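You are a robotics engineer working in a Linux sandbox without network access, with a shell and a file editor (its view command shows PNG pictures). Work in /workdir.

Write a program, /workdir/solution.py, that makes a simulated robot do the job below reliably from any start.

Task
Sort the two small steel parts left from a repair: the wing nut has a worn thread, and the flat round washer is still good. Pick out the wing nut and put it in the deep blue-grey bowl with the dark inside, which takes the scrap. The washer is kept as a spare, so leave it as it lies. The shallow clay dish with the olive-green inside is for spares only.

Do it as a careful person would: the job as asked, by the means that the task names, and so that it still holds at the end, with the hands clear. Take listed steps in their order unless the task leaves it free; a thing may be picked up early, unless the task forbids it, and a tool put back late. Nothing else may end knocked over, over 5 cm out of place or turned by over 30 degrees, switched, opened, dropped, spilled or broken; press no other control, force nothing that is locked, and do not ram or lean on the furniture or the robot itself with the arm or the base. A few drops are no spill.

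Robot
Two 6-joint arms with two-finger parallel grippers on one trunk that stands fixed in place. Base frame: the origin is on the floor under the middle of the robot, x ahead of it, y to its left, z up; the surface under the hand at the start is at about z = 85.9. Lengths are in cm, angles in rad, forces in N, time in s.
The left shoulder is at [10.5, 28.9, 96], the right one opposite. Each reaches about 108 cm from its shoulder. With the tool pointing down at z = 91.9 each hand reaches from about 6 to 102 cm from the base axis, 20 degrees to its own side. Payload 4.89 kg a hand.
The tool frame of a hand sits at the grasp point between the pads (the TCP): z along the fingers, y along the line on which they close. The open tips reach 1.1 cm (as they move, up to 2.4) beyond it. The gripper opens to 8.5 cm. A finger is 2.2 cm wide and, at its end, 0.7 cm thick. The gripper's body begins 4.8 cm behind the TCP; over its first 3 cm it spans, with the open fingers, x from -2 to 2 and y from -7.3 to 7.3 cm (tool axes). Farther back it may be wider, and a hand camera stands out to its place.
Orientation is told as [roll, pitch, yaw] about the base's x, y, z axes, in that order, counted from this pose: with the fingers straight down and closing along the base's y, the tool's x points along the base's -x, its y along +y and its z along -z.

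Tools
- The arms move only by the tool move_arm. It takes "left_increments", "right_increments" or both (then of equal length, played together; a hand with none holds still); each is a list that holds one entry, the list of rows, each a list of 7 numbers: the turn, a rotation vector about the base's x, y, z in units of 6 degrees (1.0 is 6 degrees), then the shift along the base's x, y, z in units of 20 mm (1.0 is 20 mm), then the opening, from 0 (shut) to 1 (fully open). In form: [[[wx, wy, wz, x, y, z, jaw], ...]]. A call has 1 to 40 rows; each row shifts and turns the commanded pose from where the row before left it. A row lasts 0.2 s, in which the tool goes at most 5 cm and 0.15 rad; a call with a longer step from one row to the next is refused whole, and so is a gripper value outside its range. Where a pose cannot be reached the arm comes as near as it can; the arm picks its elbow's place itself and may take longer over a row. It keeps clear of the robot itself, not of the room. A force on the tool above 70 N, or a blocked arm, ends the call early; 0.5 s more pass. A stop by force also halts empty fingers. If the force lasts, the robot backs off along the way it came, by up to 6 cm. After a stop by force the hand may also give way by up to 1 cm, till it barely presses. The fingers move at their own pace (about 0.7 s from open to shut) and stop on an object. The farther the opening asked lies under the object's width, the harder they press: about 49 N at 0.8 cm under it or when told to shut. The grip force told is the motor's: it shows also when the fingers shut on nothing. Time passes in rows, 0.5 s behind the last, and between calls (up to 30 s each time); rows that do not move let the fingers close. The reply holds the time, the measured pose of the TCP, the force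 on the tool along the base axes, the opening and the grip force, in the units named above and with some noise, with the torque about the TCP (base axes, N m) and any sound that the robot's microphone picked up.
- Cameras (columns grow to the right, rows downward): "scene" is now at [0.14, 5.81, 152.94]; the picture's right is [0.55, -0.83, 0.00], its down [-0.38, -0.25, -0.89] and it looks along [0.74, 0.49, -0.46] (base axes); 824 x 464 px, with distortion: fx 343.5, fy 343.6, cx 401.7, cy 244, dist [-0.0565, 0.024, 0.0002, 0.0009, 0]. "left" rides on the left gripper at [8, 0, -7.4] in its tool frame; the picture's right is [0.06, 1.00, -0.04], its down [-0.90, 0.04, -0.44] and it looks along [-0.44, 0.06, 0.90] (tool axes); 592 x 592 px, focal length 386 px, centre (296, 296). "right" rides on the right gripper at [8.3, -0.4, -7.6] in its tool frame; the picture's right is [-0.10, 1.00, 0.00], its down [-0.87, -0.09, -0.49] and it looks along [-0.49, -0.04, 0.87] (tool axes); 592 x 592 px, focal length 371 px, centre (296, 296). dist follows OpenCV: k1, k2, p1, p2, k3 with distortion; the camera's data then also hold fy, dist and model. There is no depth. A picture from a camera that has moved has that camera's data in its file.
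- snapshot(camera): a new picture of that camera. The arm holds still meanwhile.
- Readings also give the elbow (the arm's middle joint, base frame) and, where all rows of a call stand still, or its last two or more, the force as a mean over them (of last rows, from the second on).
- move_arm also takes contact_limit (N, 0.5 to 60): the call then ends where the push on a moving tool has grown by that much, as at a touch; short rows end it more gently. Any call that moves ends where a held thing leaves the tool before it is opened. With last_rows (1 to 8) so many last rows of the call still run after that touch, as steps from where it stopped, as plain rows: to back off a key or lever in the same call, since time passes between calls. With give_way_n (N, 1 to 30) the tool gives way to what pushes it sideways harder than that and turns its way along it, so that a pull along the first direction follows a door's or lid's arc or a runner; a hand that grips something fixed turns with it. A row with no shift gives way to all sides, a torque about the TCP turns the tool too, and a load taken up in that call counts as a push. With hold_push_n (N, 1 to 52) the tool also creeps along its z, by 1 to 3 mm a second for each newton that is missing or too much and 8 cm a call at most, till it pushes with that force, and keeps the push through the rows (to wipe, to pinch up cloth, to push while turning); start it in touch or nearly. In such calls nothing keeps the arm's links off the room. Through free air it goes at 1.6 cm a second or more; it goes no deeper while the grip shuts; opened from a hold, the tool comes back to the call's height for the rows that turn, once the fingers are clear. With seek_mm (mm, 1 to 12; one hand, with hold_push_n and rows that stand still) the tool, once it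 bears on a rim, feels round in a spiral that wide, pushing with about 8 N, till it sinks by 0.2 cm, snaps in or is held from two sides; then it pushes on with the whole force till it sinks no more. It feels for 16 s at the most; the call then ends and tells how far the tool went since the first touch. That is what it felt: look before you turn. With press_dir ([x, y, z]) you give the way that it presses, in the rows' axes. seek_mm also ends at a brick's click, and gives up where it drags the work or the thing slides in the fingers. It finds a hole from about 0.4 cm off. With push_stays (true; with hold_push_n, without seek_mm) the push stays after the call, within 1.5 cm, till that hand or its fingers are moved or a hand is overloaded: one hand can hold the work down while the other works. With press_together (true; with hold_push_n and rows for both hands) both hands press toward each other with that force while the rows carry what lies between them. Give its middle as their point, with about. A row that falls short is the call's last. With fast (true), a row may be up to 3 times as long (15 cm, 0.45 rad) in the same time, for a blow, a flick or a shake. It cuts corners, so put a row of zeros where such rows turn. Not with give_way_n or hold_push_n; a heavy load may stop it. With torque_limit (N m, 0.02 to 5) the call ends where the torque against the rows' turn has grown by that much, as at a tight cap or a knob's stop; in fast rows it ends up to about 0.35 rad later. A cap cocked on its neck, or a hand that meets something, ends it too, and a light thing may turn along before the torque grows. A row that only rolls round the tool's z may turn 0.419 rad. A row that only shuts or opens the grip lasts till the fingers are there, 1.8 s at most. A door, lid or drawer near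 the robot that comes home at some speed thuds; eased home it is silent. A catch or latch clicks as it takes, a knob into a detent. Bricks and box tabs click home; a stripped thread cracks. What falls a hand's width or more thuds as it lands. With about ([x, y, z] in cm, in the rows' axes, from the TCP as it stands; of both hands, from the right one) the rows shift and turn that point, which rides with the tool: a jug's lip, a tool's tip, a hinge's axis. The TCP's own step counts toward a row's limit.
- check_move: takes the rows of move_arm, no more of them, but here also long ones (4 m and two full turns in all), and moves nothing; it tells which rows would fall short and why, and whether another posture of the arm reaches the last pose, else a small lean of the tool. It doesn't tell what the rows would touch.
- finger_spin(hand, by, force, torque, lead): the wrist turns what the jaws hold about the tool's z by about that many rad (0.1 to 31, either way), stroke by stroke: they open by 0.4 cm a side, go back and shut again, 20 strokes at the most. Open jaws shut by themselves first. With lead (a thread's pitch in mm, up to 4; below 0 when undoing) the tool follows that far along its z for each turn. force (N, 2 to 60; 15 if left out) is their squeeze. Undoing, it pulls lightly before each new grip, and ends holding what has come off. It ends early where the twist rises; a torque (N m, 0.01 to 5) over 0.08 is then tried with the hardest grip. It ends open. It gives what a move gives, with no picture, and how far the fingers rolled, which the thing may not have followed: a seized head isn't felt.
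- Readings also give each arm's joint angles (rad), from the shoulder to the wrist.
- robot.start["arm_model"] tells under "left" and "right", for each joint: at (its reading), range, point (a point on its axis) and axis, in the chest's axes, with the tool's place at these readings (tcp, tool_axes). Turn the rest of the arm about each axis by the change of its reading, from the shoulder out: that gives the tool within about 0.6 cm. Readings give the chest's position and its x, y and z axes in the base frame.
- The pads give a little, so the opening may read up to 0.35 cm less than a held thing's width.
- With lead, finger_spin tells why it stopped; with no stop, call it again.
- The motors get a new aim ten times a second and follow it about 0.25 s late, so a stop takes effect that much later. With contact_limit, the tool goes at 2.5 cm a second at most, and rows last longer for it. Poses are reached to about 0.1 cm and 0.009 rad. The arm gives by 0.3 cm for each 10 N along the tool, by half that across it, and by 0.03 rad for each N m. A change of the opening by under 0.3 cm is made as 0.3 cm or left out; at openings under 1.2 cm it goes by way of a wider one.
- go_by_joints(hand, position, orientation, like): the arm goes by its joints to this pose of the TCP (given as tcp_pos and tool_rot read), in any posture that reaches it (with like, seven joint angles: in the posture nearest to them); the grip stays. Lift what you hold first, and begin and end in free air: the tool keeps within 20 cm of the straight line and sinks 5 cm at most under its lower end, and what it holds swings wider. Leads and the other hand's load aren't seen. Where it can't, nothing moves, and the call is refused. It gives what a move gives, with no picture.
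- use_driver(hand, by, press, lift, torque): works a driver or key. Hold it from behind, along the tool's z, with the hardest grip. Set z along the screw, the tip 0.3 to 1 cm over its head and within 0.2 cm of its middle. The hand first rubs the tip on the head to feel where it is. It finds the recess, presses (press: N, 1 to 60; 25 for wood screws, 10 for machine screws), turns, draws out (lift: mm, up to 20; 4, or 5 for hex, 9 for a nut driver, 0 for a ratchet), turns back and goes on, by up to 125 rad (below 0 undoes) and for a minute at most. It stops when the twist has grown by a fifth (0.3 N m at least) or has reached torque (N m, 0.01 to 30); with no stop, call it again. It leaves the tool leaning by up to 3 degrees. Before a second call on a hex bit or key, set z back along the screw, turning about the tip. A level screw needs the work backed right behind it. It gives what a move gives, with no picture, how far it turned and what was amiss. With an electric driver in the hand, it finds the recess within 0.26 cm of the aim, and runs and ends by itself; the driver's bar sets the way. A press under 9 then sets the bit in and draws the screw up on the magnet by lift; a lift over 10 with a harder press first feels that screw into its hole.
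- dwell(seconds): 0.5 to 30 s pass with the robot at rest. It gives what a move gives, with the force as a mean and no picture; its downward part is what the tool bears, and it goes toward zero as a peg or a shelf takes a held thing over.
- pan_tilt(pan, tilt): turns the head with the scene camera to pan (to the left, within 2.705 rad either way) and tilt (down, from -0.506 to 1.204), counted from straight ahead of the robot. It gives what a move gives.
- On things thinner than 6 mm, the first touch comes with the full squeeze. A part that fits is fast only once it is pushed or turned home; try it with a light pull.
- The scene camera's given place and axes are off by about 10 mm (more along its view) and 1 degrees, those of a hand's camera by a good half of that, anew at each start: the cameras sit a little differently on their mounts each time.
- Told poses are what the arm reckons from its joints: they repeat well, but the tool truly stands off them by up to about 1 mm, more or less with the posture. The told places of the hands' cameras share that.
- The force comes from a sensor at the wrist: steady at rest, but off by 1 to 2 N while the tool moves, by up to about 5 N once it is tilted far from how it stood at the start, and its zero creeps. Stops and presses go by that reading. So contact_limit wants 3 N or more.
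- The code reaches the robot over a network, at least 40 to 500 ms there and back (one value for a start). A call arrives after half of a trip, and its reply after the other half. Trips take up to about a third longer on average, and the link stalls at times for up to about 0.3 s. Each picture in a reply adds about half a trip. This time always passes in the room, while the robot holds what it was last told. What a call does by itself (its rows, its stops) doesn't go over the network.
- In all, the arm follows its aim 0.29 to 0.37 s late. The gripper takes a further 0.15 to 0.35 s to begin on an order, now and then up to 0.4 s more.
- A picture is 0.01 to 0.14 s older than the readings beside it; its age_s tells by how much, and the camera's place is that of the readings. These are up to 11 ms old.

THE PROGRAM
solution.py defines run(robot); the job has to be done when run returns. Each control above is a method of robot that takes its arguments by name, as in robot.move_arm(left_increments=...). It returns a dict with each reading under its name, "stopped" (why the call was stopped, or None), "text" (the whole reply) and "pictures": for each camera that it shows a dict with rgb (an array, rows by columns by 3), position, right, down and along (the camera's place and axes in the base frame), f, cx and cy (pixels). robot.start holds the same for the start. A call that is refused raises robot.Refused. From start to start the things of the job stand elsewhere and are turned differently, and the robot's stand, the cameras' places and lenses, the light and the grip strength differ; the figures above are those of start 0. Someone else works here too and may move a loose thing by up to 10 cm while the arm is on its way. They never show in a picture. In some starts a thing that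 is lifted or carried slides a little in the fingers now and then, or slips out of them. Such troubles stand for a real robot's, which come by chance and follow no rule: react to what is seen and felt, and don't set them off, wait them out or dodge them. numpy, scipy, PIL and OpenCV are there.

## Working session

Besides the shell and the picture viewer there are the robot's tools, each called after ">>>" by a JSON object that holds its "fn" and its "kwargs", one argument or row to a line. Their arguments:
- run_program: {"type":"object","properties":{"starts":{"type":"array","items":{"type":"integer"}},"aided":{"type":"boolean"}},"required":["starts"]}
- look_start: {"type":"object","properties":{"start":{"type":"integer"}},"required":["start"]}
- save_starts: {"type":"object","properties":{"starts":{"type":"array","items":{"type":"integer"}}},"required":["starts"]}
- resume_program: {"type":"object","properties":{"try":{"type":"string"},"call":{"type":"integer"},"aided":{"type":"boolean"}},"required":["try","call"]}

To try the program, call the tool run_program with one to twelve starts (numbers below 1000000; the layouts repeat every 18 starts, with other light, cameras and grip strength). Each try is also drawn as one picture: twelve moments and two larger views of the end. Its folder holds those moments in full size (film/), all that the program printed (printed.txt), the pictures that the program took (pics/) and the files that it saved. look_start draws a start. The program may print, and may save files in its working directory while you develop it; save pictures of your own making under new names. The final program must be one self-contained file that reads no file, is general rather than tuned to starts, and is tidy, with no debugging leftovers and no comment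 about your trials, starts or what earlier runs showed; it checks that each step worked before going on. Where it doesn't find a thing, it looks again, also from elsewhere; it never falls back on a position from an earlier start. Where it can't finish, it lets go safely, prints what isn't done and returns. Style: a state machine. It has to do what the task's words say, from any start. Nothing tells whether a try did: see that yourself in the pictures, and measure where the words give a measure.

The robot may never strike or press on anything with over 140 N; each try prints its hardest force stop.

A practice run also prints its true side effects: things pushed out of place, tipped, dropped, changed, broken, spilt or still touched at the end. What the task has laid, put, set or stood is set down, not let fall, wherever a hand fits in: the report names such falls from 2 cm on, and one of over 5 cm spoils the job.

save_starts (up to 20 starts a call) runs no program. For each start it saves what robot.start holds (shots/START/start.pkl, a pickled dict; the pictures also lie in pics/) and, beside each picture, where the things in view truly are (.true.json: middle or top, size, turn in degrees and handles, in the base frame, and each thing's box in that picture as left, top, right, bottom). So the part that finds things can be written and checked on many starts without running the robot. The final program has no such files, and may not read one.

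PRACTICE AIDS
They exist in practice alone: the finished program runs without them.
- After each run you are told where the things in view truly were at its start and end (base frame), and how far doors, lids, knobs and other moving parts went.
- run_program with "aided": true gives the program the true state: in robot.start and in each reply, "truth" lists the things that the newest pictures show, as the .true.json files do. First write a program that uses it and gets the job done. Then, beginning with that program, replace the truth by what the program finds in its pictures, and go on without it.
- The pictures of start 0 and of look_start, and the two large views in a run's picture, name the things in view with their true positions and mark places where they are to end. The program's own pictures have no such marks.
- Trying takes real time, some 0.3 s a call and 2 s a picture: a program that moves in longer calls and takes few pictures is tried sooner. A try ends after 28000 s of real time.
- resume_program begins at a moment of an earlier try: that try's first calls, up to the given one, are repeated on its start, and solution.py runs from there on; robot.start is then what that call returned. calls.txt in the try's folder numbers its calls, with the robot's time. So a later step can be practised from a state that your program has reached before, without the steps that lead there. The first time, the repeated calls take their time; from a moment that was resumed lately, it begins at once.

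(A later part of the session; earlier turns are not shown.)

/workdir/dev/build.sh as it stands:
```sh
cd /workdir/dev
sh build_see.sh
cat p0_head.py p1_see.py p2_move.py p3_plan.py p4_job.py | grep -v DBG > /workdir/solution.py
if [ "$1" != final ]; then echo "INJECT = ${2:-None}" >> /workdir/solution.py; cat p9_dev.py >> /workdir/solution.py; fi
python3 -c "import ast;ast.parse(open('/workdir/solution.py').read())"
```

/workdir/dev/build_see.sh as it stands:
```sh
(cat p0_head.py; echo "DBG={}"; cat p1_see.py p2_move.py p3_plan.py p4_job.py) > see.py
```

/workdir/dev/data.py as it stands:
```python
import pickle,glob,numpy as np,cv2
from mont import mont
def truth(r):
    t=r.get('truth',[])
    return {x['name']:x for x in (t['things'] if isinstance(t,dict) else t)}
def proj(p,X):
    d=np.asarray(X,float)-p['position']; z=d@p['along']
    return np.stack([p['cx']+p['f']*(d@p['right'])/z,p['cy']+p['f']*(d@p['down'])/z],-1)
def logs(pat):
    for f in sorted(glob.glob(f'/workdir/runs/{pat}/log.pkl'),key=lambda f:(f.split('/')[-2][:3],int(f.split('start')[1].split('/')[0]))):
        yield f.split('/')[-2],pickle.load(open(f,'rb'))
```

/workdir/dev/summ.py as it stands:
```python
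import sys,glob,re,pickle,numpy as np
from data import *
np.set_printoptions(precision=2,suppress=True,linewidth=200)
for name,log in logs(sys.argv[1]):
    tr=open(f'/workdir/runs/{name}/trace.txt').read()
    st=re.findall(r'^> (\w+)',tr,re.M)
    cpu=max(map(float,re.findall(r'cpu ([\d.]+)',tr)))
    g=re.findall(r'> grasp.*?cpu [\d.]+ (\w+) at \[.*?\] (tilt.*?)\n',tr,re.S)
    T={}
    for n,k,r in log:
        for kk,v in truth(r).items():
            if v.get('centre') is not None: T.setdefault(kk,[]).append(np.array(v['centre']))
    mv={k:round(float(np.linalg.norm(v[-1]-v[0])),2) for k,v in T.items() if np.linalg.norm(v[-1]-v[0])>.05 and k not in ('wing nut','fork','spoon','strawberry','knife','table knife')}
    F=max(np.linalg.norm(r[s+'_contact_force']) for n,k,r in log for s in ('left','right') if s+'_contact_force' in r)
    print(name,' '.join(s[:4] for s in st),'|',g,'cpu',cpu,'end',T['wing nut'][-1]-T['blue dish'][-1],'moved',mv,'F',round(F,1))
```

>>> {"fn": "run_program", "kwargs": {
  "starts": [5000,5001,5002,5003,5004,5005,5006,5007,5008,5009,5010,5011]
}}

```text
start 5000: the program ran to its end; ended at 82 s after 34 calls; force stops 0; side effects: none; picture: runs/017_start5000/film.png
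truly, at the start (base frame, cm): wing nut middle [89.6, -2.7, 95.7], turned -14.0 degrees; blue dish middle [81.4, 28.0, 97.0], turned -9.0 degrees; washer middle [94.7, 0.3, 94.8], turned -14.0 degrees; bag of nuts middle [61.5, 48.3, 103.7], turned -41.0 degrees
truly, at the end (base frame, cm): washer middle [94.7, 0.3, 94.8], turned -14.0 degrees
truly, parts that move: rice cooker cook button slides from 0 (shut) to 2 (open) mm: -0 at the start, -0 to -0 on the way, -0 at the end; wide drawer cabinet top drawer slides from 0 (shut) to 538 (open) mm: 0 at the start, 0 to 0 on the way, 0 at the end
The wing nut is in the bowl.

start 5001: the program ran to its end; ended at 75 s after 34 calls; force stops 0; side effects: none; picture: runs/017_start5001/film.png
truly, at the start (base frame, cm): wing nut middle [81.8, 12.8, 89.2], turned 2.0 degrees; blue dish middle [67.9, 33.6, 90.3], turned -109.0 degrees; washer middle [85.4, 16.6, 88.4], turned 2.0 degrees; bag of nuts middle [53.8, 61.6, 96.8], turned -42.0 degrees; medium cutting board middle [81.9, 62.3, 100.2], turned -3.0 degrees; small cutting board middle [82.8, 54.6, 98.1], turned -9.0 degrees; large cutting board middle [82.0, 69.0, 101.9], turned 0.0 degrees; rice cooker cook button middle [81.3, -9.2, 91.0], slid to -0.0 (shut 0.0, open 0.1)
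truly, at the end (base frame, cm): wing nut middle [68.0, 33.6, 89.2], turned 56.0 degrees; blue dish middle [67.9, 33.6, 90.3], turned -109.0 degrees; washer middle [85.4, 16.6, 88.4], turned 2.0 degrees; strawberry middle [57.8, -44.8, 89.5], turned -160.0 degrees; strawberry middle [56.2, -49.3, 89.5], turned 70.0 degrees; strawberry middle [60.4, -49.7, 89.6], turned 118.0 degrees; strawberry middle [62.6, -45.0, 89.6], turned -24.0 degrees; berry dish middle [60.8, -47.3, 88.9], turned 0.0 degrees; strawberry middle [64.7, -49.3, 89.3], turned 82.0 degrees; blender speed dial middle [77.1, -32.9, 95.9], turned to 0.0 degrees (shut 0.0, open 120.0)
truly, parts that move: rice cooker cook button slides from 0 (shut) to 1 (open) mm: -0 at the start, -0 to -0 on the way, -0 at the end; blender speed dial turns from 0 (shut) to 120 (open) degrees: 0 at the start, 0 to 0 on the way, 0 at the end; wide drawer cabinet top drawer slides from 0 (shut) to 503 (open) mm: 0 at the start, 0 to 0 on the way, 0 at the end
The wing nut is in the bowl.

start 5002: the program ran to its end; ended at 74 s after 34 calls; force stops 0; side effects: none; picture: runs/017_start5002/film.png
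truly, at the start (base frame, cm): wing nut middle [95.4, 1.7, 101.1], turned 1.0 degrees; blue dish middle [80.7, 30.2, 102.6], turned 131.0 degrees; washer middle [99.9, 6.3, 100.2], turned 1.0 degrees
truly, at the end (base frame, cm): wing nut middle [80.9, 30.3, 101.2], turned 26.0 degrees; blue dish middle [80.7, 30.2, 102.6], turned 131.0 degrees; washer middle [99.9, 6.3, 100.2], turned 1.0 degrees
truly, parts that move: rice cooker cook button slides from 0 (shut) to 2 (open) mm: -0 at the start, -0 to -0 on the way, -0 at the end; wide drawer cabinet top drawer slides from 0 (shut) to 560 (open) mm: 0 at the start, 0 to 0 on the way, 0 at the end
The wing nut is in the bowl.

start 5003: the program ran to its end; ended at 85 s after 40 calls; force stops 0; side effects: none; picture: runs/017_start5003/film.png
truly, at the start (base frame, cm): wing nut middle [88.4, -0.9, 96.8], turned 0.0 degrees; blue dish middle [76.9, 20.2, 97.9], turned -19.0 degrees; washer middle [92.4, 3.2, 95.8], turned 0.0 degrees; bag of nuts middle [57.7, 51.5, 104.9], turned -38.0 degrees
truly, at the end (base frame, cm): wing nut middle [76.8, 20.1, 96.8], turned 55.0 degrees; blue dish middle [76.9, 20.2, 97.9], turned -19.0 degrees; washer middle [92.5, 3.2, 95.8], turned 0.0 degrees
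truly, parts that move: rice cooker cook button slides from 0 (shut) to 2 (open) mm: -0 at the start, -0 to -0 on the way, -0 at the end; wide drawer cabinet top drawer slides from 0 (shut) to 547 (open) mm: 0 at the start, 0 to 0 on the way, 0 at the end
The wing nut is in the bowl.

start 5004: the program ran to its end; ended at 88 s after 34 calls; force stops 0; side effects: none; picture: runs/017_start5004/film.png
truly, at the start (base frame, cm): wing nut middle [83.6, 18.7, 87.4], turned 6.0 degrees; blue dish middle [77.2, 41.1, 88.5], turned 165.0 degrees; washer middle [86.8, 22.6, 86.6], turned 6.0 degrees; bag of nuts middle [60.2, 65.9, 92.0]
truly, at the end (base frame, cm): washer middle [86.8, 22.6, 86.6], turned 6.0 degrees; strawberry middle [64.9, -42.6, 87.7], turned 72.0 degrees; strawberry middle [66.1, -38.2, 87.7], turned -158.0 degrees
truly, parts that move: rice cooker cook button slides from 0 (shut) to 1 (open) mm: -0 at the start, -0 to -0 on the way, -0 at the end; wide drawer cabinet top drawer slides from 0 (shut) to 491 (open) mm: 0 at the start, 0 to 0 on the way, 0 at the end
The wing nut is in the bowl.

start 5005: the program ran to its end; ended at 91 s after 39 calls; force stops 0; side effects: none; picture: runs/017_start5005/film.png
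truly, at the start (base frame, cm): wing nut middle [94.5, -6.9, 99.4], turned -8.0 degrees; blue dish middle [79.5, 22.6, 100.8], turned 166.0 degrees; washer middle [99.4, -3.2, 98.5], turned -8.0 degrees; bag of nuts middle [64.4, 48.1, 108.3], turned -41.0 degrees; strawberry middle [72.4, -68.6, 99.7], turned -159.0 degrees; strawberry middle [70.8, -73.9, 99.7], turned 71.0 degrees
truly, at the end (base frame, cm): wing nut middle [79.8, 22.8, 99.4], turned 14.0 degrees; blue dish middle [79.5, 22.6, 100.8], turned 166.0 degrees; washer middle [99.4, -3.2, 98.5], turned -8.0 degrees; bag of nuts middle [64.4, 48.1, 108.3], turned -41.0 degrees; olive oil bottle middle [27.9, 66.5, 111.0], turned -89.0 degrees; salt bottle middle [43.4, 69.2, 108.0], turned -109.0 degrees; cooking spoon middle [38.2, 77.4, 117.2], turned -154.0 degrees; slotted spoon middle [31.9, 79.6, 116.4], turned 116.0 degrees
truly, parts that move: rice cooker cook button slides from 0 (shut) to 2 (open) mm: -0 at the start, -0 to -0 on the way, -0 at the end; wide drawer cabinet top drawer slides from 0 (shut) to 554 (open) mm: 0 at the start, 0 to 0 on the way, 0 at the end
The wing nut is in the bowl.

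start 5006: the program ran to its end; ended at 73 s after 34 calls; force stops 0; side effects: none; picture: runs/017_start5006/film.png
truly, at the start (base frame, cm): wing nut middle [90.5, -3.6, 87.7], turned 8.0 degrees; blue dish middle [78.7, 19.4, 88.8], turned 34.0 degrees; washer middle [93.6, 0.5, 86.9], turned 8.0 degrees; bag of nuts middle [66.2, 46.1, 91.8]; salt bottle middle [45.7, 65.5, 95.3], turned -112.0 degrees; olive oil bottle middle [31.9, 63.8, 99.8], turned -92.0 degrees; rice cooker cook button middle [89.0, -23.8, 89.5], slid to -0.0 (shut 0.0, open 0.1); medium cutting board middle [91.0, 46.1, 99.4], turned -5.0 degrees; cooking spoon middle [41.4, 73.3, 102.2], turned -157.0 degrees; small cutting board middle [91.7, 38.6, 95.0], turned -11.0 degrees
truly, at the end (base frame, cm): blue dish middle [78.7, 19.4, 88.8], turned 34.0 degrees; washer middle [93.6, 0.5, 86.9], turned 8.0 degrees; strawberry middle [63.8, -62.5, 88.0], turned 68.0 degrees
truly, parts that move: rice cooker cook button slides from 0 (shut) to 1 (open) mm: -0 at the start, -0 to -0 on the way, -0 at the end; wide drawer cabinet top drawer slides from 0 (shut) to 492 (open) mm: 0 at the start, 0 to 0 on the way, 0 at the end
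The wing nut is in the bowl.

start 5007: the program ran to its end; ended at 78 s after 34 calls; force stops 0; side effects: none; picture: runs/017_start5007/film.png
truly, at the start (base frame, cm): wing nut middle [90.7, 2.7, 97.0], turned 8.0 degrees; blue dish middle [75.5, 29.6, 98.2], turned -73.0 degrees; washer middle [94.2, 7.4, 96.1], turned 8.0 degrees
truly, at the end (base frame, cm): wing nut middle [75.5, 29.5, 97.0], turned 35.0 degrees; blue dish middle [75.5, 29.6, 98.2], turned -73.0 degrees; washer middle [94.1, 7.4, 96.1], turned 8.0 degrees
truly, parts that move: rice cooker cook button slides from 0 (shut) to 2 (open) mm: -0 at the start, -0 to -0 on the way, -0 at the end; wide drawer cabinet top drawer slides from 0 (shut) to 539 (open) mm: 0 at the start, 0 to 0 on the way, 0 at the end
The wing nut is in the bowl.

start 5008: the program ran to its end; ended at 111 s after 45 calls; force stops 0; side effects: none; picture: runs/017_start5008/film.png
truly, at the start (base frame, cm): wing nut middle [89.0, -11.6, 100.1], turned 2.0 degrees; blue dish middle [73.3, 22.2, 101.4], turned -142.0 degrees; washer middle [93.3, -7.0, 99.1], turned 2.0 degrees
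truly, at the end (base frame, cm): wing nut middle [73.3, 22.3, 100.1], turned 20.0 degrees; blue dish middle [73.3, 22.2, 101.4], turned -142.0 degrees; washer middle [93.3, -7.0, 99.1], turned 2.0 degrees; bag of nuts middle [58.9, 45.1, 108.4], turned -42.0 degrees; salt bottle middle [38.4, 66.7, 109.4], turned -110.0 degrees; olive oil bottle middle [22.8, 64.5, 113.5], turned -90.0 degrees
truly, parts that move: rice cooker cook button slides from 0 (shut) to 2 (open) mm: -0 at the start, -0 to -0 on the way, -0 at the end; wide drawer cabinet top drawer slides from 0 (shut) to 555 (open) mm: 0 at the start, 0 to 0 on the way, 0 at the end
The wing nut is in the bowl.

start 5009: the program ran to its end; ended at 77 s after 34 calls; force stops 0; side effects: none; picture: runs/017_start5009/film.png
truly, at the start (base frame, cm): wing nut middle [83.6, 17.7, 86.7], turned -8.0 degrees; blue dish middle [70.0, 44.6, 87.8], turned 86.0 degrees; washer middle [87.6, 20.8, 85.9], turned -8.0 degrees; bag of nuts middle [55.4, 66.5, 91.6]; medium cutting board middle [80.4, 68.3, 97.7], turned 0.0 degrees; small cutting board middle [81.8, 60.9, 94.6], turned -6.0 degrees; rice cooker cook button middle [84.3, -0.7, 88.4], slid to -0.0 (shut 0.0, open 0.1); large cutting board middle [80.0, 74.8, 98.9], turned 3.0 degrees
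truly, at the end (base frame, cm): blue dish middle [70.0, 44.6, 87.8], turned 86.0 degrees; washer middle [87.6, 20.8, 85.9], turned -8.0 degrees; strawberry middle [62.6, -40.9, 87.0], turned 73.0 degrees; strawberry middle [63.9, -36.5, 87.0], turned -157.0 degrees; strawberry middle [66.8, -41.0, 87.1], turned 121.0 degrees; berry dish middle [67.0, -38.7, 86.4], turned 3.0 degrees; strawberry middle [68.6, -36.3, 87.1], turned -21.0 degrees; slice of bread middle [54.5, -64.7, 87.4]; strawberry middle [70.9, -40.3, 86.8], turned 86.0 degrees; rice cooker cook button middle [84.3, -0.7, 88.4], slid to -0.0 (shut 0.0, open 0.1); blender lid middle [90.4, -23.3, 119.1], turned -87.0 degrees
truly, parts that move: rice cooker cook button slides from 0 (shut) to 1 (open) mm: -0 at the start, -0 to -0 on the way, -0 at the end; wide drawer cabinet top drawer slides from 0 (shut) to 486 (open) mm: 0 at the start, 0 to 0 on the way, 0 at the end
The wing nut is in the bowl.

start 5010: the program ran to its end; ended at 86 s after 34 calls; force stops 0; side effects: none; picture: runs/017_start5010/film.png
truly, at the start (base frame, cm): wing nut middle [79.1, 16.4, 88.1], turned 20.0 degrees; blue dish middle [68.5, 37.8, 89.3], turned 4.0 degrees; washer middle [81.4, 21.4, 87.3], turned 20.0 degrees; bag of nuts middle [56.4, 65.4, 93.2]; medium cutting board middle [81.3, 66.8, 100.2], turned -2.0 degrees; small cutting board middle [82.5, 59.2, 96.2], turned -8.0 degrees; large cutting board middle [81.2, 73.4, 100.7], turned 1.0 degrees; painted plate middle [84.4, 37.1, 94.2], turned -69.0 degrees; plate stand middle [83.6, 36.8, 92.5], turned -69.0 degrees; rice cooker plug middle [100.5, 47.7, 113.8], turned -89.0 degrees
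truly, at the end (base frame, cm): blue dish middle [68.5, 37.8, 89.3], turned 4.0 degrees; washer middle [81.4, 21.3, 87.3], turned 20.0 degrees; strawberry middle [60.5, -39.9, 88.4], turned -159.0 degrees; strawberry middle [59.0, -44.6, 88.4], turned 71.0 degrees; strawberry middle [63.4, -44.9, 88.5], turned 119.0 degrees; strawberry middle [65.5, -39.9, 88.5], turned -23.0 degrees; berry dish middle [63.7, -42.4, 87.8], turned 1.0 degrees; rice cooker lid middle [91.1, -5.3, 98.3], turned -99.0 degrees; clay dish middle [80.0, 18.3, 88.1], turned 20.0 degrees; blender speed dial middle [79.4, -27.6, 94.8], turned to 0.0 degrees (shut 0.0, open 120.0)
truly, parts that move: rice cooker cook button slides from 0 (shut) to 1 (open) mm: -0 at the start, -0 to -0 on the way, -0 at the end; blender speed dial turns from 0 (shut) to 120 (open) degrees: 0 at the start, 0 to 0 on the way, 0 at the end; wide drawer cabinet top drawer slides from 0 (shut) to 498 (open) mm: 0 at the start, 0 to 0 on the way, 0 at the end
The wing nut is in the bowl.

start 5011: the program ran to its end; ended at 105 s after 39 calls; force stops 0; side effects: none; picture: runs/017_start5011/film.png
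truly, at the start (base frame, cm): wing nut middle [90.2, -14.8, 95.7], turned -6.0 degrees; blue dish middle [83.9, 10.4, 97.1], turned 1.0 degrees; washer middle [94.9, -11.0, 94.9], turned -6.0 degrees
truly, at the end (base frame, cm): wing nut middle [85.1, 9.6, 95.7], turned -25.0 degrees; blue dish middle [83.9, 10.4, 97.1], turned 1.0 degrees; washer middle [94.9, -11.0, 94.9], turned -6.0 degrees; olive oil bottle middle [34.7, 64.1, 108.0], turned -96.0 degrees; salt bottle middle [49.9, 64.7, 103.9], turned -116.0 degrees; cooking spoon middle [45.9, 73.3, 112.5], turned -162.0 degrees; bag of nuts middle [67.5, 41.8, 104.1], turned -48.0 degrees; slotted spoon middle [40.3, 76.2, 111.8], turned 108.0 degrees
truly, parts that move: rice cooker cook button slides from 0 (shut) to 2 (open) mm: -0 at the start, -0 to -0 on the way, -0 at the end; wide drawer cabinet top drawer slides from 0 (shut) to 537 (open) mm: 0 at the start, 0 to 0 on the way, 0 at the end
The wing nut is in the bowl.
```

>>> {"fn": "run_program", "kwargs": {
  "starts": [5012,5013,5014,5015,5016,5017,73301,73304,412877,412880,906553,906560]
}}

```text
start 5012: the program ran to its end; ended at 75 s after 34 calls; force stops 0; side effects: none; picture: runs/018_start5012/film.png
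truly, at the start (base frame, cm): wing nut middle [80.9, 13.9, 89.8], turned 17.0 degrees; blue dish middle [67.4, 41.6, 91.0], turned -62.0 degrees; washer middle [83.5, 18.7, 89.0], turned 17.0 degrees; strawberry middle [56.6, -45.4, 90.1], turned 70.0 degrees; strawberry middle [58.2, -40.8, 90.1], turned -160.0 degrees; strawberry middle [61.0, -45.8, 90.2], turned 118.0 degrees; slice of bread middle [46.7, -69.6, 90.4]; berry dish middle [61.4, -43.3, 89.5], turned 0.0 degrees; strawberry middle [63.3, -40.9, 90.2], turned -24.0 degrees; strawberry middle [65.5, -45.4, 89.9], turned 82.0 degrees; toaster cancel button middle [66.6, -63.8, 92.0], slid to -0.0 (shut 0.0, open 0.2); toaster browning dial middle [66.2, -69.6, 92.0], turned to 100.0 degrees (shut 0.0, open 250.0); toaster lever middle [76.9, -66.8, 100.5], slid to -0.0 (shut 0.0, open 7.4); slice of bread middle [46.6, -81.2, 90.4]; bread board middle [46.5, -81.1, 89.0], turned 0.0 degrees
truly, at the end (base frame, cm): wing nut middle [67.4, 41.5, 89.8], turned 45.0 degrees; blue dish middle [67.4, 41.6, 91.0], turned -62.0 degrees; washer middle [83.5, 18.7, 89.0], turned 17.0 degrees; strawberry middle [58.2, -40.8, 90.1], turned -160.0 degrees; strawberry middle [56.6, -45.4, 90.1], turned 70.0 degrees; strawberry middle [61.0, -45.8, 90.2], turned 118.0 degrees; strawberry middle [63.3, -40.9, 90.2], turned -24.0 degrees; berry dish middle [61.4, -43.3, 89.5], turned 0.0 degrees; strawberry middle [65.5, -45.4, 89.9], turned 82.0 degrees; slice of bread middle [46.7, -69.6, 90.4]
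truly, parts that move: toaster cancel button slides from 0 (shut) to 2 (open) mm: -0 at the start, -0 to -0 on the way, -0 at the end; toaster browning dial turns from 0 (shut) to 250 (open) degrees: 100 at the start, 100 to 100 on the way, 100 at the end; toaster lever slides from 0 (shut) to 74 (open) mm: -0 at the start, -0 to -0 on the way, -0 at the end; rice cooker cook button slides from 0 (shut) to 1 (open) mm: -0 at the start, -0 to -0 on the way, -0 at the end; wide drawer cabinet top drawer slides from 0 (shut) to 506 (open) mm: 0 at the start, 0 to 0 on the way, 0 at the end
The wing nut is in the bowl.

start 5013: the program ran to its end; ended at 76 s after 34 calls; force stops 0; side effects: none; picture: runs/018_start5013/film.png
truly, at the start (base frame, cm): wing nut middle [96.4, 1.1, 99.7], turned 19.0 degrees; blue dish middle [81.0, 24.3, 101.0], turned 157.0 degrees; washer middle [99.1, 6.7, 98.8], turned 19.0 degrees
truly, at the end (base frame, cm): wing nut middle [81.0, 24.4, 99.7], turned 20.0 degrees; blue dish middle [81.0, 24.3, 101.0], turned 157.0 degrees; washer middle [99.1, 6.7, 98.8], turned 19.0 degrees
truly, parts that move: rice cooker cook button slides from 0 (shut) to 2 (open) mm: -0 at the start, -0 to -0 on the way, -0 at the end; wide drawer cabinet top drawer slides from 0 (shut) to 557 (open) mm: 0 at the start, 0 to 0 on the way, 0 at the end
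The wing nut is in the bowl.

start 5014: the program ran to its end; ended at 100 s after 40 calls; force stops 0; side effects: none; picture: runs/018_start5014/film.png
truly, at the start (base frame, cm): wing nut middle [91.4, -4.1, 97.0], turned 19.0 degrees; blue dish middle [84.2, 21.9, 98.3], turned 172.0 degrees; washer middle [94.0, 1.4, 96.1], turned 19.0 degrees; bag of nuts middle [62.1, 49.6, 105.7], turned -40.0 degrees
truly, at the end (base frame, cm): blue dish middle [84.2, 21.9, 98.3], turned 172.0 degrees; washer middle [94.0, 1.4, 96.1], turned 19.0 degrees
truly, parts that move: rice cooker cook button slides from 0 (shut) to 2 (open) mm: -0 at the start, -0 to -0 on the way, -0 at the end; wide drawer cabinet top drawer slides from 0 (shut) to 540 (open) mm: 0 at the start, 0 to 0 on the way, 0 at the end
The wing nut is in the bowl.

start 5015: the program ran to its end; ended at 95 s after 39 calls; force stops 0; side effects: none; picture: runs/018_start5015/film.png
truly, at the start (base frame, cm): wing nut middle [92.3, -11.7, 99.9], turned -23.0 degrees; blue dish middle [82.5, 18.1, 101.3], turned -85.0 degrees; washer middle [98.1, -9.4, 99.0], turned -23.0 degrees
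truly, at the end (base frame, cm): wing nut middle [82.6, 18.1, 99.9], turned 15.0 degrees; blue dish middle [82.4, 18.1, 101.3], turned -85.0 degrees; washer middle [98.1, -9.4, 99.0], turned -23.0 degrees; olive oil bottle middle [34.3, 68.1, 113.6], turned -97.0 degrees; bag of nuts middle [68.1, 44.8, 108.4], turned -49.0 degrees; salt bottle middle [50.1, 68.6, 108.9], turned -117.0 degrees
truly, parts that move: rice cooker cook button slides from 0 (shut) to 2 (open) mm: -0 at the start, -0 to -0 on the way, -0 at the end; wide drawer cabinet top drawer slides from 0 (shut) to 556 (open) mm: 0 at the start, 0 to 0 on the way, 0 at the end
The wing nut is in the bowl.

start 5016: the program ran to its end; ended at 90 s after 34 calls; force stops 0; side effects: none; picture: runs/018_start5016/film.png
truly, at the start (base frame, cm): wing nut middle [96.5, 2.8, 97.7], turned -1.0 degrees; blue dish middle [80.8, 24.1, 98.9], turned -49.0 degrees; washer middle [100.6, 6.7, 96.9], turned -1.0 degrees; bag of nuts middle [59.5, 52.9, 106.6], turned -35.0 degrees
truly, at the end (base frame, cm): wing nut middle [80.8, 24.0, 97.7], turned 65.0 degrees; blue dish middle [80.8, 24.1, 98.9], turned -49.0 degrees; washer middle [100.6, 6.7, 96.9], turned -1.0 degrees
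truly, parts that move: rice cooker cook button slides from 0 (shut) to 2 (open) mm: -0 at the start, -0 to -0 on the way, -0 at the end; wide drawer cabinet top drawer slides from 0 (shut) to 552 (open) mm: 0 at the start, 0 to 0 on the way, 0 at the end
The wing nut is in the bowl.

start 5017: the program ran to its end; ended at 73 s after 34 calls; force stops 0; side effects: none; picture: runs/018_start5017/film.png
truly, at the start (base frame, cm): wing nut middle [86.8, 12.5, 89.9], turned 9.0 degrees; blue dish middle [75.1, 42.3, 91.0], turned -79.0 degrees; washer middle [89.7, 16.6, 89.1], turned 9.0 degrees; bag of nuts middle [60.0, 64.2, 97.7], turned -45.0 degrees; small cutting board middle [88.8, 55.9, 98.5], turned -12.0 degrees; painted plate middle [88.4, 33.5, 95.3], turned -34.0 degrees; medium cutting board middle [88.2, 63.7, 102.1], turned -6.0 degrees; plate stand middle [88.0, 32.9, 93.8], turned -34.0 degrees
truly, at the end (base frame, cm): blue dish middle [75.1, 42.3, 91.0], turned -79.0 degrees; washer middle [89.8, 16.6, 89.1], turned 9.0 degrees; strawberry middle [59.6, -42.9, 90.2], turned -163.0 degrees; strawberry middle [58.0, -47.1, 90.2], turned 67.0 degrees; strawberry middle [62.0, -47.7, 90.3], turned 115.0 degrees; strawberry middle [64.3, -43.2, 90.3], turned -27.0 degrees; berry dish middle [62.5, -45.3, 89.6], turned -3.0 degrees; strawberry middle [66.1, -47.4, 90.0], turned 80.0 degrees
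truly, parts that move: rice cooker cook button slides from 0 (shut) to 1 (open) mm: -0 at the start, -0 to -0 on the way, -0 at the end; wide drawer cabinet top drawer slides from 0 (shut) to 505 (open) mm: 0 at the start, 0 to 0 on the way, 0 at the end
The wing nut is in the bowl.

start 73301: the program ran to its end; ended at 79 s after 34 calls; force stops 0; side effects: none; picture: runs/018_start73301/film.png
truly, at the start (base frame, cm): wing nut middle [83.6, 17.7, 86.7], turned -8.0 degrees; blue dish middle [70.0, 44.6, 87.8], turned 86.0 degrees; washer middle [87.6, 20.8, 85.9], turned -8.0 degrees; bag of nuts middle [55.4, 66.5, 91.6]; small cutting board middle [81.8, 60.9, 94.6], turned -6.0 degrees; medium cutting board middle [80.4, 68.3, 97.7], turned 0.0 degrees; painted plate middle [83.0, 36.7, 91.9], turned -113.0 degrees; large cutting board middle [80.0, 74.8, 98.9], turned 3.0 degrees; plate stand middle [82.4, 37.0, 90.4], turned -113.0 degrees
truly, at the end (base frame, cm): blue dish middle [70.0, 44.6, 87.8], turned 86.0 degrees; washer middle [87.6, 20.8, 85.9], turned -8.0 degrees; strawberry middle [62.6, -40.9, 87.0], turned 73.0 degrees; strawberry middle [63.9, -36.5, 87.0], turned -157.0 degrees; strawberry middle [66.8, -41.0, 87.1], turned 121.0 degrees; berry dish middle [67.0, -38.7, 86.4], turned 3.0 degrees; strawberry middle [68.6, -36.3, 87.1], turned -21.0 degrees; slice of bread middle [54.5, -64.7, 87.4]; strawberry middle [70.9, -40.3, 86.8], turned 86.0 degrees
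truly, parts that move: rice cooker cook button slides from 0 (shut) to 1 (open) mm: -0 at the start, -0 to -0 on the way, -0 at the end; wide drawer cabinet top drawer slides from 0 (shut) to 486 (open) mm: 0 at the start, 0 to 0 on the way, 0 at the end
The wing nut is in the bowl.

start 73304: the program ran to its end; ended at 72 s after 34 calls; force stops 0; side effects: none; picture: runs/018_start73304/film.png
truly, at the start (base frame, cm): wing nut middle [80.9, 13.8, 89.8], turned 17.0 degrees; blue dish middle [67.4, 41.6, 91.0], turned -62.0 degrees; washer middle [83.5, 18.6, 89.0], turned 17.0 degrees; strawberry middle [56.6, -45.4, 90.1], turned 70.0 degrees; strawberry middle [58.2, -40.8, 90.1], turned -160.0 degrees; strawberry middle [61.0, -45.9, 90.2], turned 118.0 degrees; slice of bread middle [46.6, -69.6, 90.4]; berry dish middle [61.4, -43.3, 89.5], turned 0.0 degrees; strawberry middle [63.2, -40.9, 90.2], turned -24.0 degrees; strawberry middle [65.5, -45.4, 89.9], turned 82.0 degrees; bag of nuts middle [54.3, 66.2, 97.4], turned -42.0 degrees; toaster cancel button middle [66.6, -63.8, 92.0], slid to -0.0 (shut 0.0, open 0.2); toaster browning dial middle [66.2, -69.6, 92.0], turned to 100.0 degrees (shut 0.0, open 250.0); toaster lever middle [76.9, -66.8, 100.5], slid to -0.0 (shut 0.0, open 7.4); slice of bread middle [46.5, -81.3, 90.4]; painted plate middle [85.7, 37.5, 95.1], turned -98.0 degrees
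truly, at the end (base frame, cm): wing nut middle [67.5, 41.6, 89.8], turned 40.0 degrees; blue dish middle [67.4, 41.5, 91.0], turned -62.0 degrees; washer middle [83.5, 18.6, 89.0], turned 17.0 degrees; strawberry middle [58.2, -40.8, 90.1], turned -160.0 degrees; strawberry middle [56.6, -45.4, 90.1], turned 70.0 degrees; strawberry middle [61.0, -45.9, 90.2], turned 118.0 degrees; strawberry middle [63.2, -40.9, 90.2], turned -24.0 degrees; berry dish middle [61.4, -43.3, 89.5], turned 0.0 degrees; strawberry middle [65.5, -45.4, 89.9], turned 82.0 degrees; rice cooker lid middle [90.4, -6.6, 100.0], turned -100.0 degrees
truly, parts that move: toaster cancel button slides from 0 (shut) to 2 (open) mm: -0 at the start, -0 to -0 on the way, -0 at the end; toaster browning dial turns from 0 (shut) to 250 (open) degrees: 100 at the start, 100 to 100 on the way, 100 at the end; toaster lever slides from 0 (shut) to 74 (open) mm: -0 at the start, -0 to -0 on the way, -0 at the end; rice cooker cook button slides from 0 (shut) to 1 (open) mm: -0 at the start, -0 to -0 on the way, -0 at the end; wide drawer cabinet top drawer slides from 0 (shut) to 506 (open) mm: 0 at the start, 0 to 0 on the way, 0 at the end
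The wing nut is in the bowl.

start 412877: the program ran to its end; ended at 100 s after 39 calls; force stops 0; side effects: none; picture: runs/018_start412877/film.png
truly, at the start (base frame, cm): wing nut middle [92.3, -11.7, 99.9], turned -23.0 degrees; blue dish middle [82.5, 18.1, 101.3], turned -85.0 degrees; washer middle [98.1, -9.4, 99.0], turned -23.0 degrees
truly, at the end (base frame, cm): wing nut middle [82.5, 18.2, 99.9], turned 5.0 degrees; blue dish middle [82.5, 18.1, 101.3], turned -85.0 degrees; washer middle [98.1, -9.4, 99.0], turned -23.0 degrees; bag of nuts middle [68.1, 44.8, 108.4], turned -49.0 degrees; salt bottle middle [50.1, 68.6, 108.9], turned -117.0 degrees
truly, parts that move: rice cooker cook button slides from 0 (shut) to 2 (open) mm: -0 at the start, -0 to -0 on the way, -0 at the end; wide drawer cabinet top drawer slides from 0 (shut) to 556 (open) mm: 0 at the start, 0 to 0 on the way, 0 at the end
The wing nut is in the bowl.

start 412880: the program ran to its end; ended at 81 s after 34 calls; force stops 0; side effects: none; picture: runs/018_start412880/film.png
truly, at the start (base frame, cm): wing nut middle [89.6, -2.7, 95.7], turned -14.0 degrees; blue dish middle [81.4, 28.0, 97.0], turned -9.0 degrees; washer middle [94.7, 0.3, 94.8], turned -14.0 degrees; bag of nuts middle [61.5, 48.3, 103.7], turned -41.0 degrees
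truly, at the end (base frame, cm): blue dish middle [81.4, 28.0, 97.0], turned -9.0 degrees; washer middle [94.7, 0.3, 94.8], turned -14.0 degrees
truly, parts that move: rice cooker cook button slides from 0 (shut) to 2 (open) mm: -0 at the start, -0 to -0 on the way, -0 at the end; wide drawer cabinet top drawer slides from 0 (shut) to 538 (open) mm: 0 at the start, 0 to 0 on the way, 0 at the end
The wing nut is in the bowl.

start 906553: the program ran to its end; ended at 96 s after 39 calls; force stops 0; side effects: none; picture: runs/018_start906553/film.png
truly, at the start (base frame, cm): wing nut middle [94.5, -6.9, 99.4], turned -8.0 degrees; blue dish middle [79.5, 22.6, 100.8], turned 166.0 degrees; washer middle [99.4, -3.2, 98.5], turned -8.0 degrees
truly, at the end (base frame, cm): wing nut middle [81.1, 22.9, 99.4], turned 10.0 degrees; blue dish middle [79.5, 22.6, 100.8], turned 166.0 degrees; washer middle [99.4, -3.2, 98.5], turned -8.0 degrees; olive oil bottle middle [27.9, 66.5, 111.0], turned -89.0 degrees; bag of nuts middle [64.4, 48.1, 108.3], turned -41.0 degrees; salt bottle middle [43.4, 69.2, 108.0], turned -109.0 degrees; cooking spoon middle [38.2, 77.4, 117.2], turned -154.0 degrees
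truly, parts that move: rice cooker cook button slides from 0 (shut) to 2 (open) mm: -0 at the start, -0 to -0 on the way, -0 at the end; wide drawer cabinet top drawer slides from 0 (shut) to 554 (open) mm: 0 at the start, 0 to 0 on the way, 0 at the end
The wing nut is in the bowl.

start 906560: the program ran to its end; ended at 78 s after 34 calls; force stops 0; side effects: none; picture: runs/018_start906560/film.png
truly, at the start (base frame, cm): wing nut middle [80.9, 13.8, 89.8], turned 17.0 degrees; blue dish middle [67.4, 41.6, 91.0], turned -62.0 degrees; washer middle [83.5, 18.6, 89.0], turned 17.0 degrees; bag of nuts middle [54.3, 66.2, 97.4], turned -42.0 degrees; small cutting board middle [83.5, 59.1, 97.5], turned -9.0 degrees; medium cutting board middle [82.6, 66.9, 102.7], turned -3.0 degrees
truly, at the end (base frame, cm): wing nut middle [67.4, 41.6, 89.8], turned 35.0 degrees; blue dish middle [67.5, 41.6, 91.0], turned -62.0 degrees; washer middle [83.5, 18.6, 89.0], turned 17.0 degrees; strawberry middle [58.2, -40.8, 90.1], turned -160.0 degrees; strawberry middle [56.6, -45.4, 90.1], turned 70.0 degrees; strawberry middle [61.0, -45.9, 90.2], turned 118.0 degrees; strawberry middle [63.2, -40.9, 90.2], turned -24.0 degrees; berry dish middle [61.4, -43.3, 89.5], turned 0.0 degrees; strawberry middle [65.5, -45.4, 89.9], turned 82.0 degrees; rice cooker lid middle [90.4, -6.6, 100.0], turned -100.0 degrees
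truly, parts that move: rice cooker cook button slides from 0 (shut) to 1 (open) mm: -0 at the start, -0 to -0 on the way, -0 at the end; wide drawer cabinet top drawer slides from 0 (shut) to 506 (open) mm: 0 at the start, 0 to 0 on the way, 0 at the end
The wing nut is in the bowl.
```

```bash
cd /workdir/dev; cat > t_end.py <<'E'
import sys,glob,cv2,numpy as np
ims=[]
for d in sorted(sum((glob.glob('/workdir/runs/'+p) for p in sys.argv[1:]),[])):
    f=sorted(glob.glob(d+'/pics/*.png'))[-2]
    im=cv2.imread(f)[70:520,71:521]
    im=cv2.resize(np.uint8(255*(im/255.)**0.65),(260,260),interpolation=cv2.INTER_AREA)
    cv2.putText(im,d.split('start')[1],(4,16),0,.55,(0,0,255),2); ims.append(im)
while len(ims)%6: ims.append(ims[0]*0)
cv2.imwrite('/tmp/m.png',np.vstack([np.hstack(ims[i:i+6]) for i in range(0,len(ims),6)]))
E
python3 t_end.py '017_*' '018_*'; cat ../runs/01[78]_*/printed.txt | sort | uniq -c
```

```text
     24 The wing nut is in the bowl.
```

View /tmp/m.png

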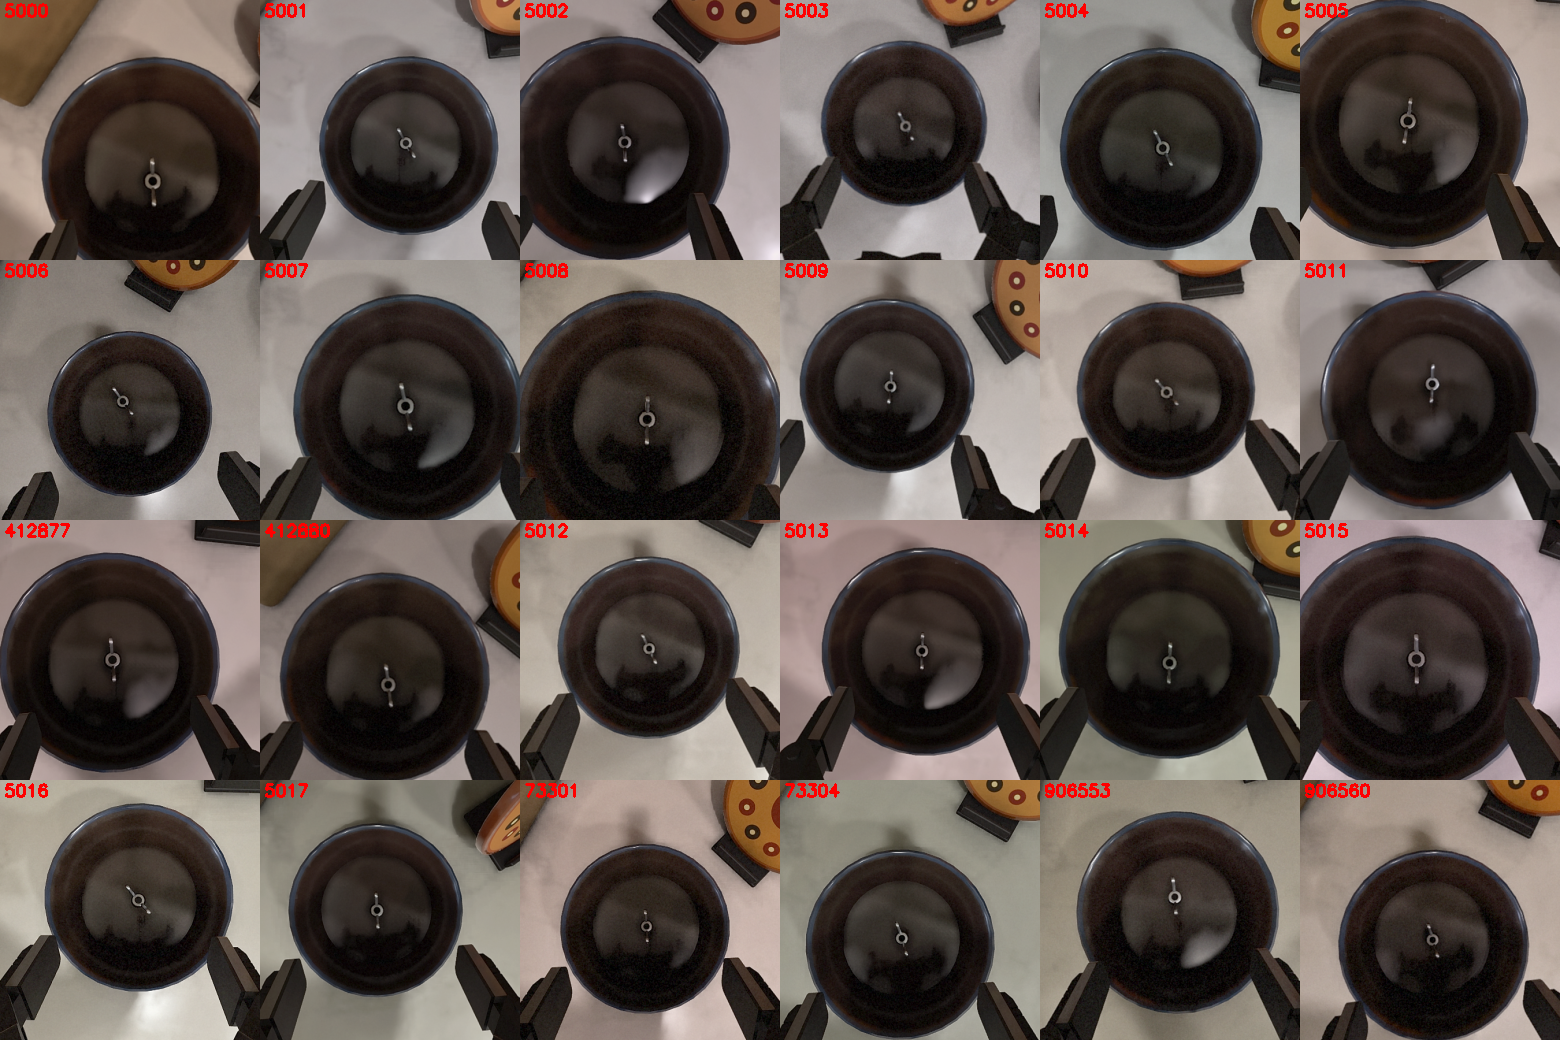

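```bash
cd /workdir/dev; cp ../solution.py final_v1.py; sh build.sh dev "dict(state='carry',times=1,share=(0.1,0.6))"
```

```text
(no output)
```

>>> {"fn": "run_program", "kwargs": {
  "starts": [113,117,121,138,145,146],
  "aided": true
}}

```text
start 113: the program ran to its end; ended at 163 s after 59 calls; force stops 0; side effects: none; picture: runs/019_start113/film.png
truly, at the start (base frame, cm): blue dish middle [70.0, 44.6, 87.8], turned 86.0 degrees; bag of nuts middle [55.4, 66.5, 91.6]; slice of bread middle [54.5, -64.7, 87.4]; strawberry middle [62.6, -40.9, 87.0], turned 73.0 degrees; strawberry middle [63.9, -36.5, 87.0], turned -157.0 degrees; strawberry middle [66.8, -41.0, 87.1], turned 121.0 degrees; painted plate middle [83.0, 36.7, 91.9], turned -113.0 degrees; small cutting board middle [81.8, 60.9, 94.6], turned -6.0 degrees; berry dish middle [67.0, -38.7, 86.4], turned 3.0 degrees; medium cutting board middle [80.4, 68.3, 97.7], turned 0.0 degrees; strawberry middle [68.6, -36.3, 87.1], turned -21.0 degrees; plate stand middle [82.4, 37.0, 90.4], turned -113.0 degrees; slice of bread middle [55.1, -75.9, 87.4]; strawberry middle [70.9, -40.3, 86.8], turned 86.0 degrees
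truly, at the end (base frame, cm): washer middle [87.6, 20.8, 85.9], turned -8.0 degrees; rice cooker cook button middle [84.3, -0.7, 88.4], slid to -0.0 (shut 0.0, open 0.1); strawberry middle [62.6, -40.9, 87.0], turned 73.0 degrees; strawberry middle [63.9, -36.5, 87.0], turned -157.0 degrees; blender speed dial middle [81.8, -23.8, 93.2], turned to 0.0 degrees (shut 0.0, open 120.0); strawberry middle [66.8, -41.0, 87.1], turned 121.0 degrees; rice cooker lid middle [92.4, -1.6, 96.6], turned -97.0 degrees
truly, parts that move: rice cooker cook button slides from 0 (shut) to 1 (open) mm: -0 at the start, -0 to -0 on the way, -0 at the end; blender speed dial turns from 0 (shut) to 120 (open) degrees: 0 at the start, 0 to 0 on the way, 0 at the end; wide drawer cabinet top drawer slides from 0 (shut) to 486 (open) mm: 0 at the start, 0 to 0 on the way, 0 at the end; blender jug beater turns from 0 (shut) to 360 (open) degrees: -0 at the start, -0 to -0 on the way, -0 at the end
CARRY: injected
The wing nut is in the bowl.

start 117: the program ran to its end; ended at 143 s after 57 calls; force stops 0; side effects: none; picture: runs/019_start117/film.png
truly, at the start (base frame, cm): wing nut middle [96.4, 1.1, 99.7], turned 19.0 degrees; blue dish middle [81.0, 24.3, 101.0], turned 157.0 degrees; washer middle [99.1, 6.7, 98.8], turned 19.0 degrees
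truly, at the end (base frame, cm): blue dish middle [81.0, 24.3, 101.0], turned 157.0 degrees; washer middle [99.1, 6.7, 98.8], turned 19.0 degrees
truly, parts that move: rice cooker cook button slides from 0 (shut) to 2 (open) mm: -0 at the start, -0 to -0 on the way, -0 at the end; wide drawer cabinet top drawer slides from 0 (shut) to 557 (open) mm: 0 at the start, 0 to 0 on the way, 0 at the end
CARRY: injected
The wing nut is in the bowl.

start 121: the program ran to its end; ended at 126 s after 53 calls; force stops 0; side effects: none; picture: runs/019_start121/film.png
truly, at the start (base frame, cm): wing nut middle [86.8, 12.5, 89.9], turned 9.0 degrees; blue dish middle [75.1, 42.3, 91.0], turned -79.0 degrees; washer middle [89.7, 16.6, 89.1], turned 9.0 degrees
truly, at the end (base frame, cm): wing nut middle [75.4, 41.7, 89.6], turned 25.0 degrees; blue dish middle [75.1, 42.3, 91.0], turned -79.0 degrees; washer middle [89.7, 16.6, 89.1], turned 9.0 degrees; strawberry middle [59.6, -42.9, 90.2], turned -163.0 degrees; strawberry middle [58.0, -47.1, 90.2], turned 67.0 degrees; strawberry middle [62.0, -47.7, 90.3], turned 115.0 degrees; strawberry middle [64.3, -43.2, 90.3], turned -27.0 degrees; berry dish middle [62.5, -45.3, 89.6], turned -3.0 degrees; strawberry middle [66.1, -47.4, 90.0], turned 80.0 degrees; slice of bread middle [46.7, -70.9, 90.6]
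truly, parts that move: rice cooker cook button slides from 0 (shut) to 1 (open) mm: -0 at the start, -0 to -0 on the way, -0 at the end; wide drawer cabinet top drawer slides from 0 (shut) to 505 (open) mm: 0 at the start, 0 to 0 on the way, 0 at the end
CARRY: injected
The wing nut is in the bowl.

start 138: the program ran to its end; ended at 145 s after 51 calls; force stops 0; side effects: wing nut was dropped, not set down; wing nut was let fall 6 cm into its place; picture: runs/019_start138/film.png
truly, at the start (base frame, cm): wing nut middle [96.5, 2.8, 97.7], turned -1.0 degrees; blue dish middle [80.8, 24.1, 98.9], turned -49.0 degrees; washer middle [100.6, 6.7, 96.9], turned -1.0 degrees
truly, at the end (base frame, cm): wing nut middle [83.0, 21.2, 97.3], turned 81.0 degrees; blue dish middle [80.8, 24.1, 98.9], turned -49.0 degrees; washer middle [100.6, 6.7, 96.9], turned -1.0 degrees
truly, parts that move: rice cooker cook button slides from 0 (shut) to 2 (open) mm: -0 at the start, -0 to -0 on the way, -0 at the end; wide drawer cabinet top drawer slides from 0 (shut) to 552 (open) mm: 0 at the start, 0 to 0 on the way, 0 at the end
CARRY: injected
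CARRY: stopped in row 11 (left hand): the held thing left the tool; the commanded pose is now the measured one
The wing nut slipped and fell into the bowl.

start 145: the program ran to its end; ended at 388 s after 129 calls; force stops 0; side effects: wing nut was let fall 5 cm into its place; picture: runs/019_start145/film.png
truly, at the start (base frame, cm): wing nut middle [94.5, -6.9, 99.4], turned -8.0 degrees; blue dish middle [79.5, 22.6, 100.8], turned 166.0 degrees; washer middle [99.4, -3.2, 98.5], turned -8.0 degrees; strawberry middle [72.4, -68.6, 99.7], turned -159.0 degrees
truly, at the end (base frame, cm): wing nut middle [89.1, -5.4, 98.3], turned 100.0 degrees; blue dish middle [79.5, 22.6, 100.8], turned 166.0 degrees; washer middle [99.4, -3.2, 98.5], turned -8.0 degrees; olive oil bottle middle [27.9, 66.5, 111.0], turned -89.0 degrees; bag of nuts middle [64.4, 48.1, 108.3], turned -41.0 degrees; salt bottle middle [43.4, 69.2, 108.0], turned -109.0 degrees; cooking spoon middle [38.2, 77.4, 117.2], turned -154.0 degrees
truly, parts that move: rice cooker cook button slides from 0 (shut) to 2 (open) mm: -0 at the start, -0 to -0 on the way, -0 at the end; wide drawer cabinet top drawer slides from 0 (shut) to 554 (open) mm: 0 at the start, 0 to 0 on the way, 0 at the end
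GRASP: stopped in row 5 (right hand): the held thing left the tool; the commanded pose is now the measured one
GRASP: stopped in row 5 (right hand): the held thing left the tool; the commanded pose is now the measured one
CARRY: injected
GRASP: the fingers shut on nothing
Not done: the wing nut is not known to be in the bowl, because it was not found

start 146: the program ran to its end; ended at 151 s after 59 calls; force stops 0; side effects: none; picture: runs/019_start146/film.png
truly, at the start (base frame, cm): wing nut middle [90.5, -3.6, 87.7], turned 8.0 degrees; blue dish middle [78.7, 19.4, 88.8], turned 34.0 degrees; washer middle [93.6, 0.5, 86.9], turned 8.0 degrees; bag of nuts middle [66.2, 46.1, 91.8]; salt bottle middle [45.7, 65.5, 95.3], turned -112.0 degrees
truly, at the end (base frame, cm): blue dish middle [78.7, 19.4, 88.8], turned 34.0 degrees; washer middle [93.6, 0.5, 86.9], turned 8.0 degrees
truly, parts that move: rice cooker cook button slides from 0 (shut) to 1 (open) mm: -0 at the start, -0 to -0 on the way, -0 at the end; wide drawer cabinet top drawer slides from 0 (shut) to 492 (open) mm: -0 at the start, -0 to -0 on the way, -0 at the end
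CARRY: injected
The wing nut is in the bowl.
```

```bash
cd /workdir/dev; sh build.sh final; md5sum ../solution.py final_v1.py; python3 summ.py '019_*' | sed 's/| \[.*\] cpu/cpu/' | cut -c1-330; python3 t_bag.py '019_*' | cut -c1-130
```

```text
1ca570a05e729656e41fca627fd75816  ../solution.py
1ca570a05e729656e41fca627fd75816  final_v1.py
019_start113 surv meas insp appr gras carr reco sear insp sear scan sear insp appr gras carr set_ veri insp fini cpu 21.7 end [ 0.   0.7 -1.5] moved {} F 2.0
019_start117 surv meas insp appr gras carr reco sear insp sear scan sear insp appr gras carr set_ veri insp fini cpu 21.5 end [-0.3  0.6 -1.7] moved {} F 3.9
019_start121 surv meas insp appr gras carr reco sear scan sear insp appr gras carr set_ veri insp fini cpu 7.6 end [ 0.3 -0.6 -1.4] moved {} F 2.0
019_start138 surv meas insp appr gras carr reco sear scan sear insp appr gras carr reco sear insp fini cpu 19.5 end [ 2.2 -2.9 -1.6] moved {} F 1.7
019_start145 surv chan surv meas insp appr gras reco sear insp appr gras reco sear insp appr gras carr reco sear insp sear scan sear insp appr gras reco sear insp sear scan sear insp sear scan sear scan sear insp sear insp sear scan sear insp sear scan sear insp sear give cpu 20.3 end [  9.6 -28.   -2.5] moved {'clay dish': 0.1}
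019_start146 surv meas insp appr gras carr reco sear insp sear scan sear insp appr gras carr set_ veri insp fini cpu 21.2 end [ 0.3 -0.4 -1.5] moved {} F 5.9
019_start113 [(3.7, 'painted plat', 'grasp', 'l', 27, -55), (5.5, 'rice cooker', 'inspe', 'l', 31, 5), (6.4, 'rice cooker ', 'insp
019_start117 []
019_start121 [(5.7, 'plate stand', 'carry', 'l', 37, 16), (6.0, 'painted plat', 'set_d', 'l', 31, 25)]
019_start138 [(6.3, 'plate stand', 'grasp', 'l', 35, 5)]
019_start145 [(6.6, 'plate stand', 'inspe', 'r', 39, -5)]
019_start146 []
```

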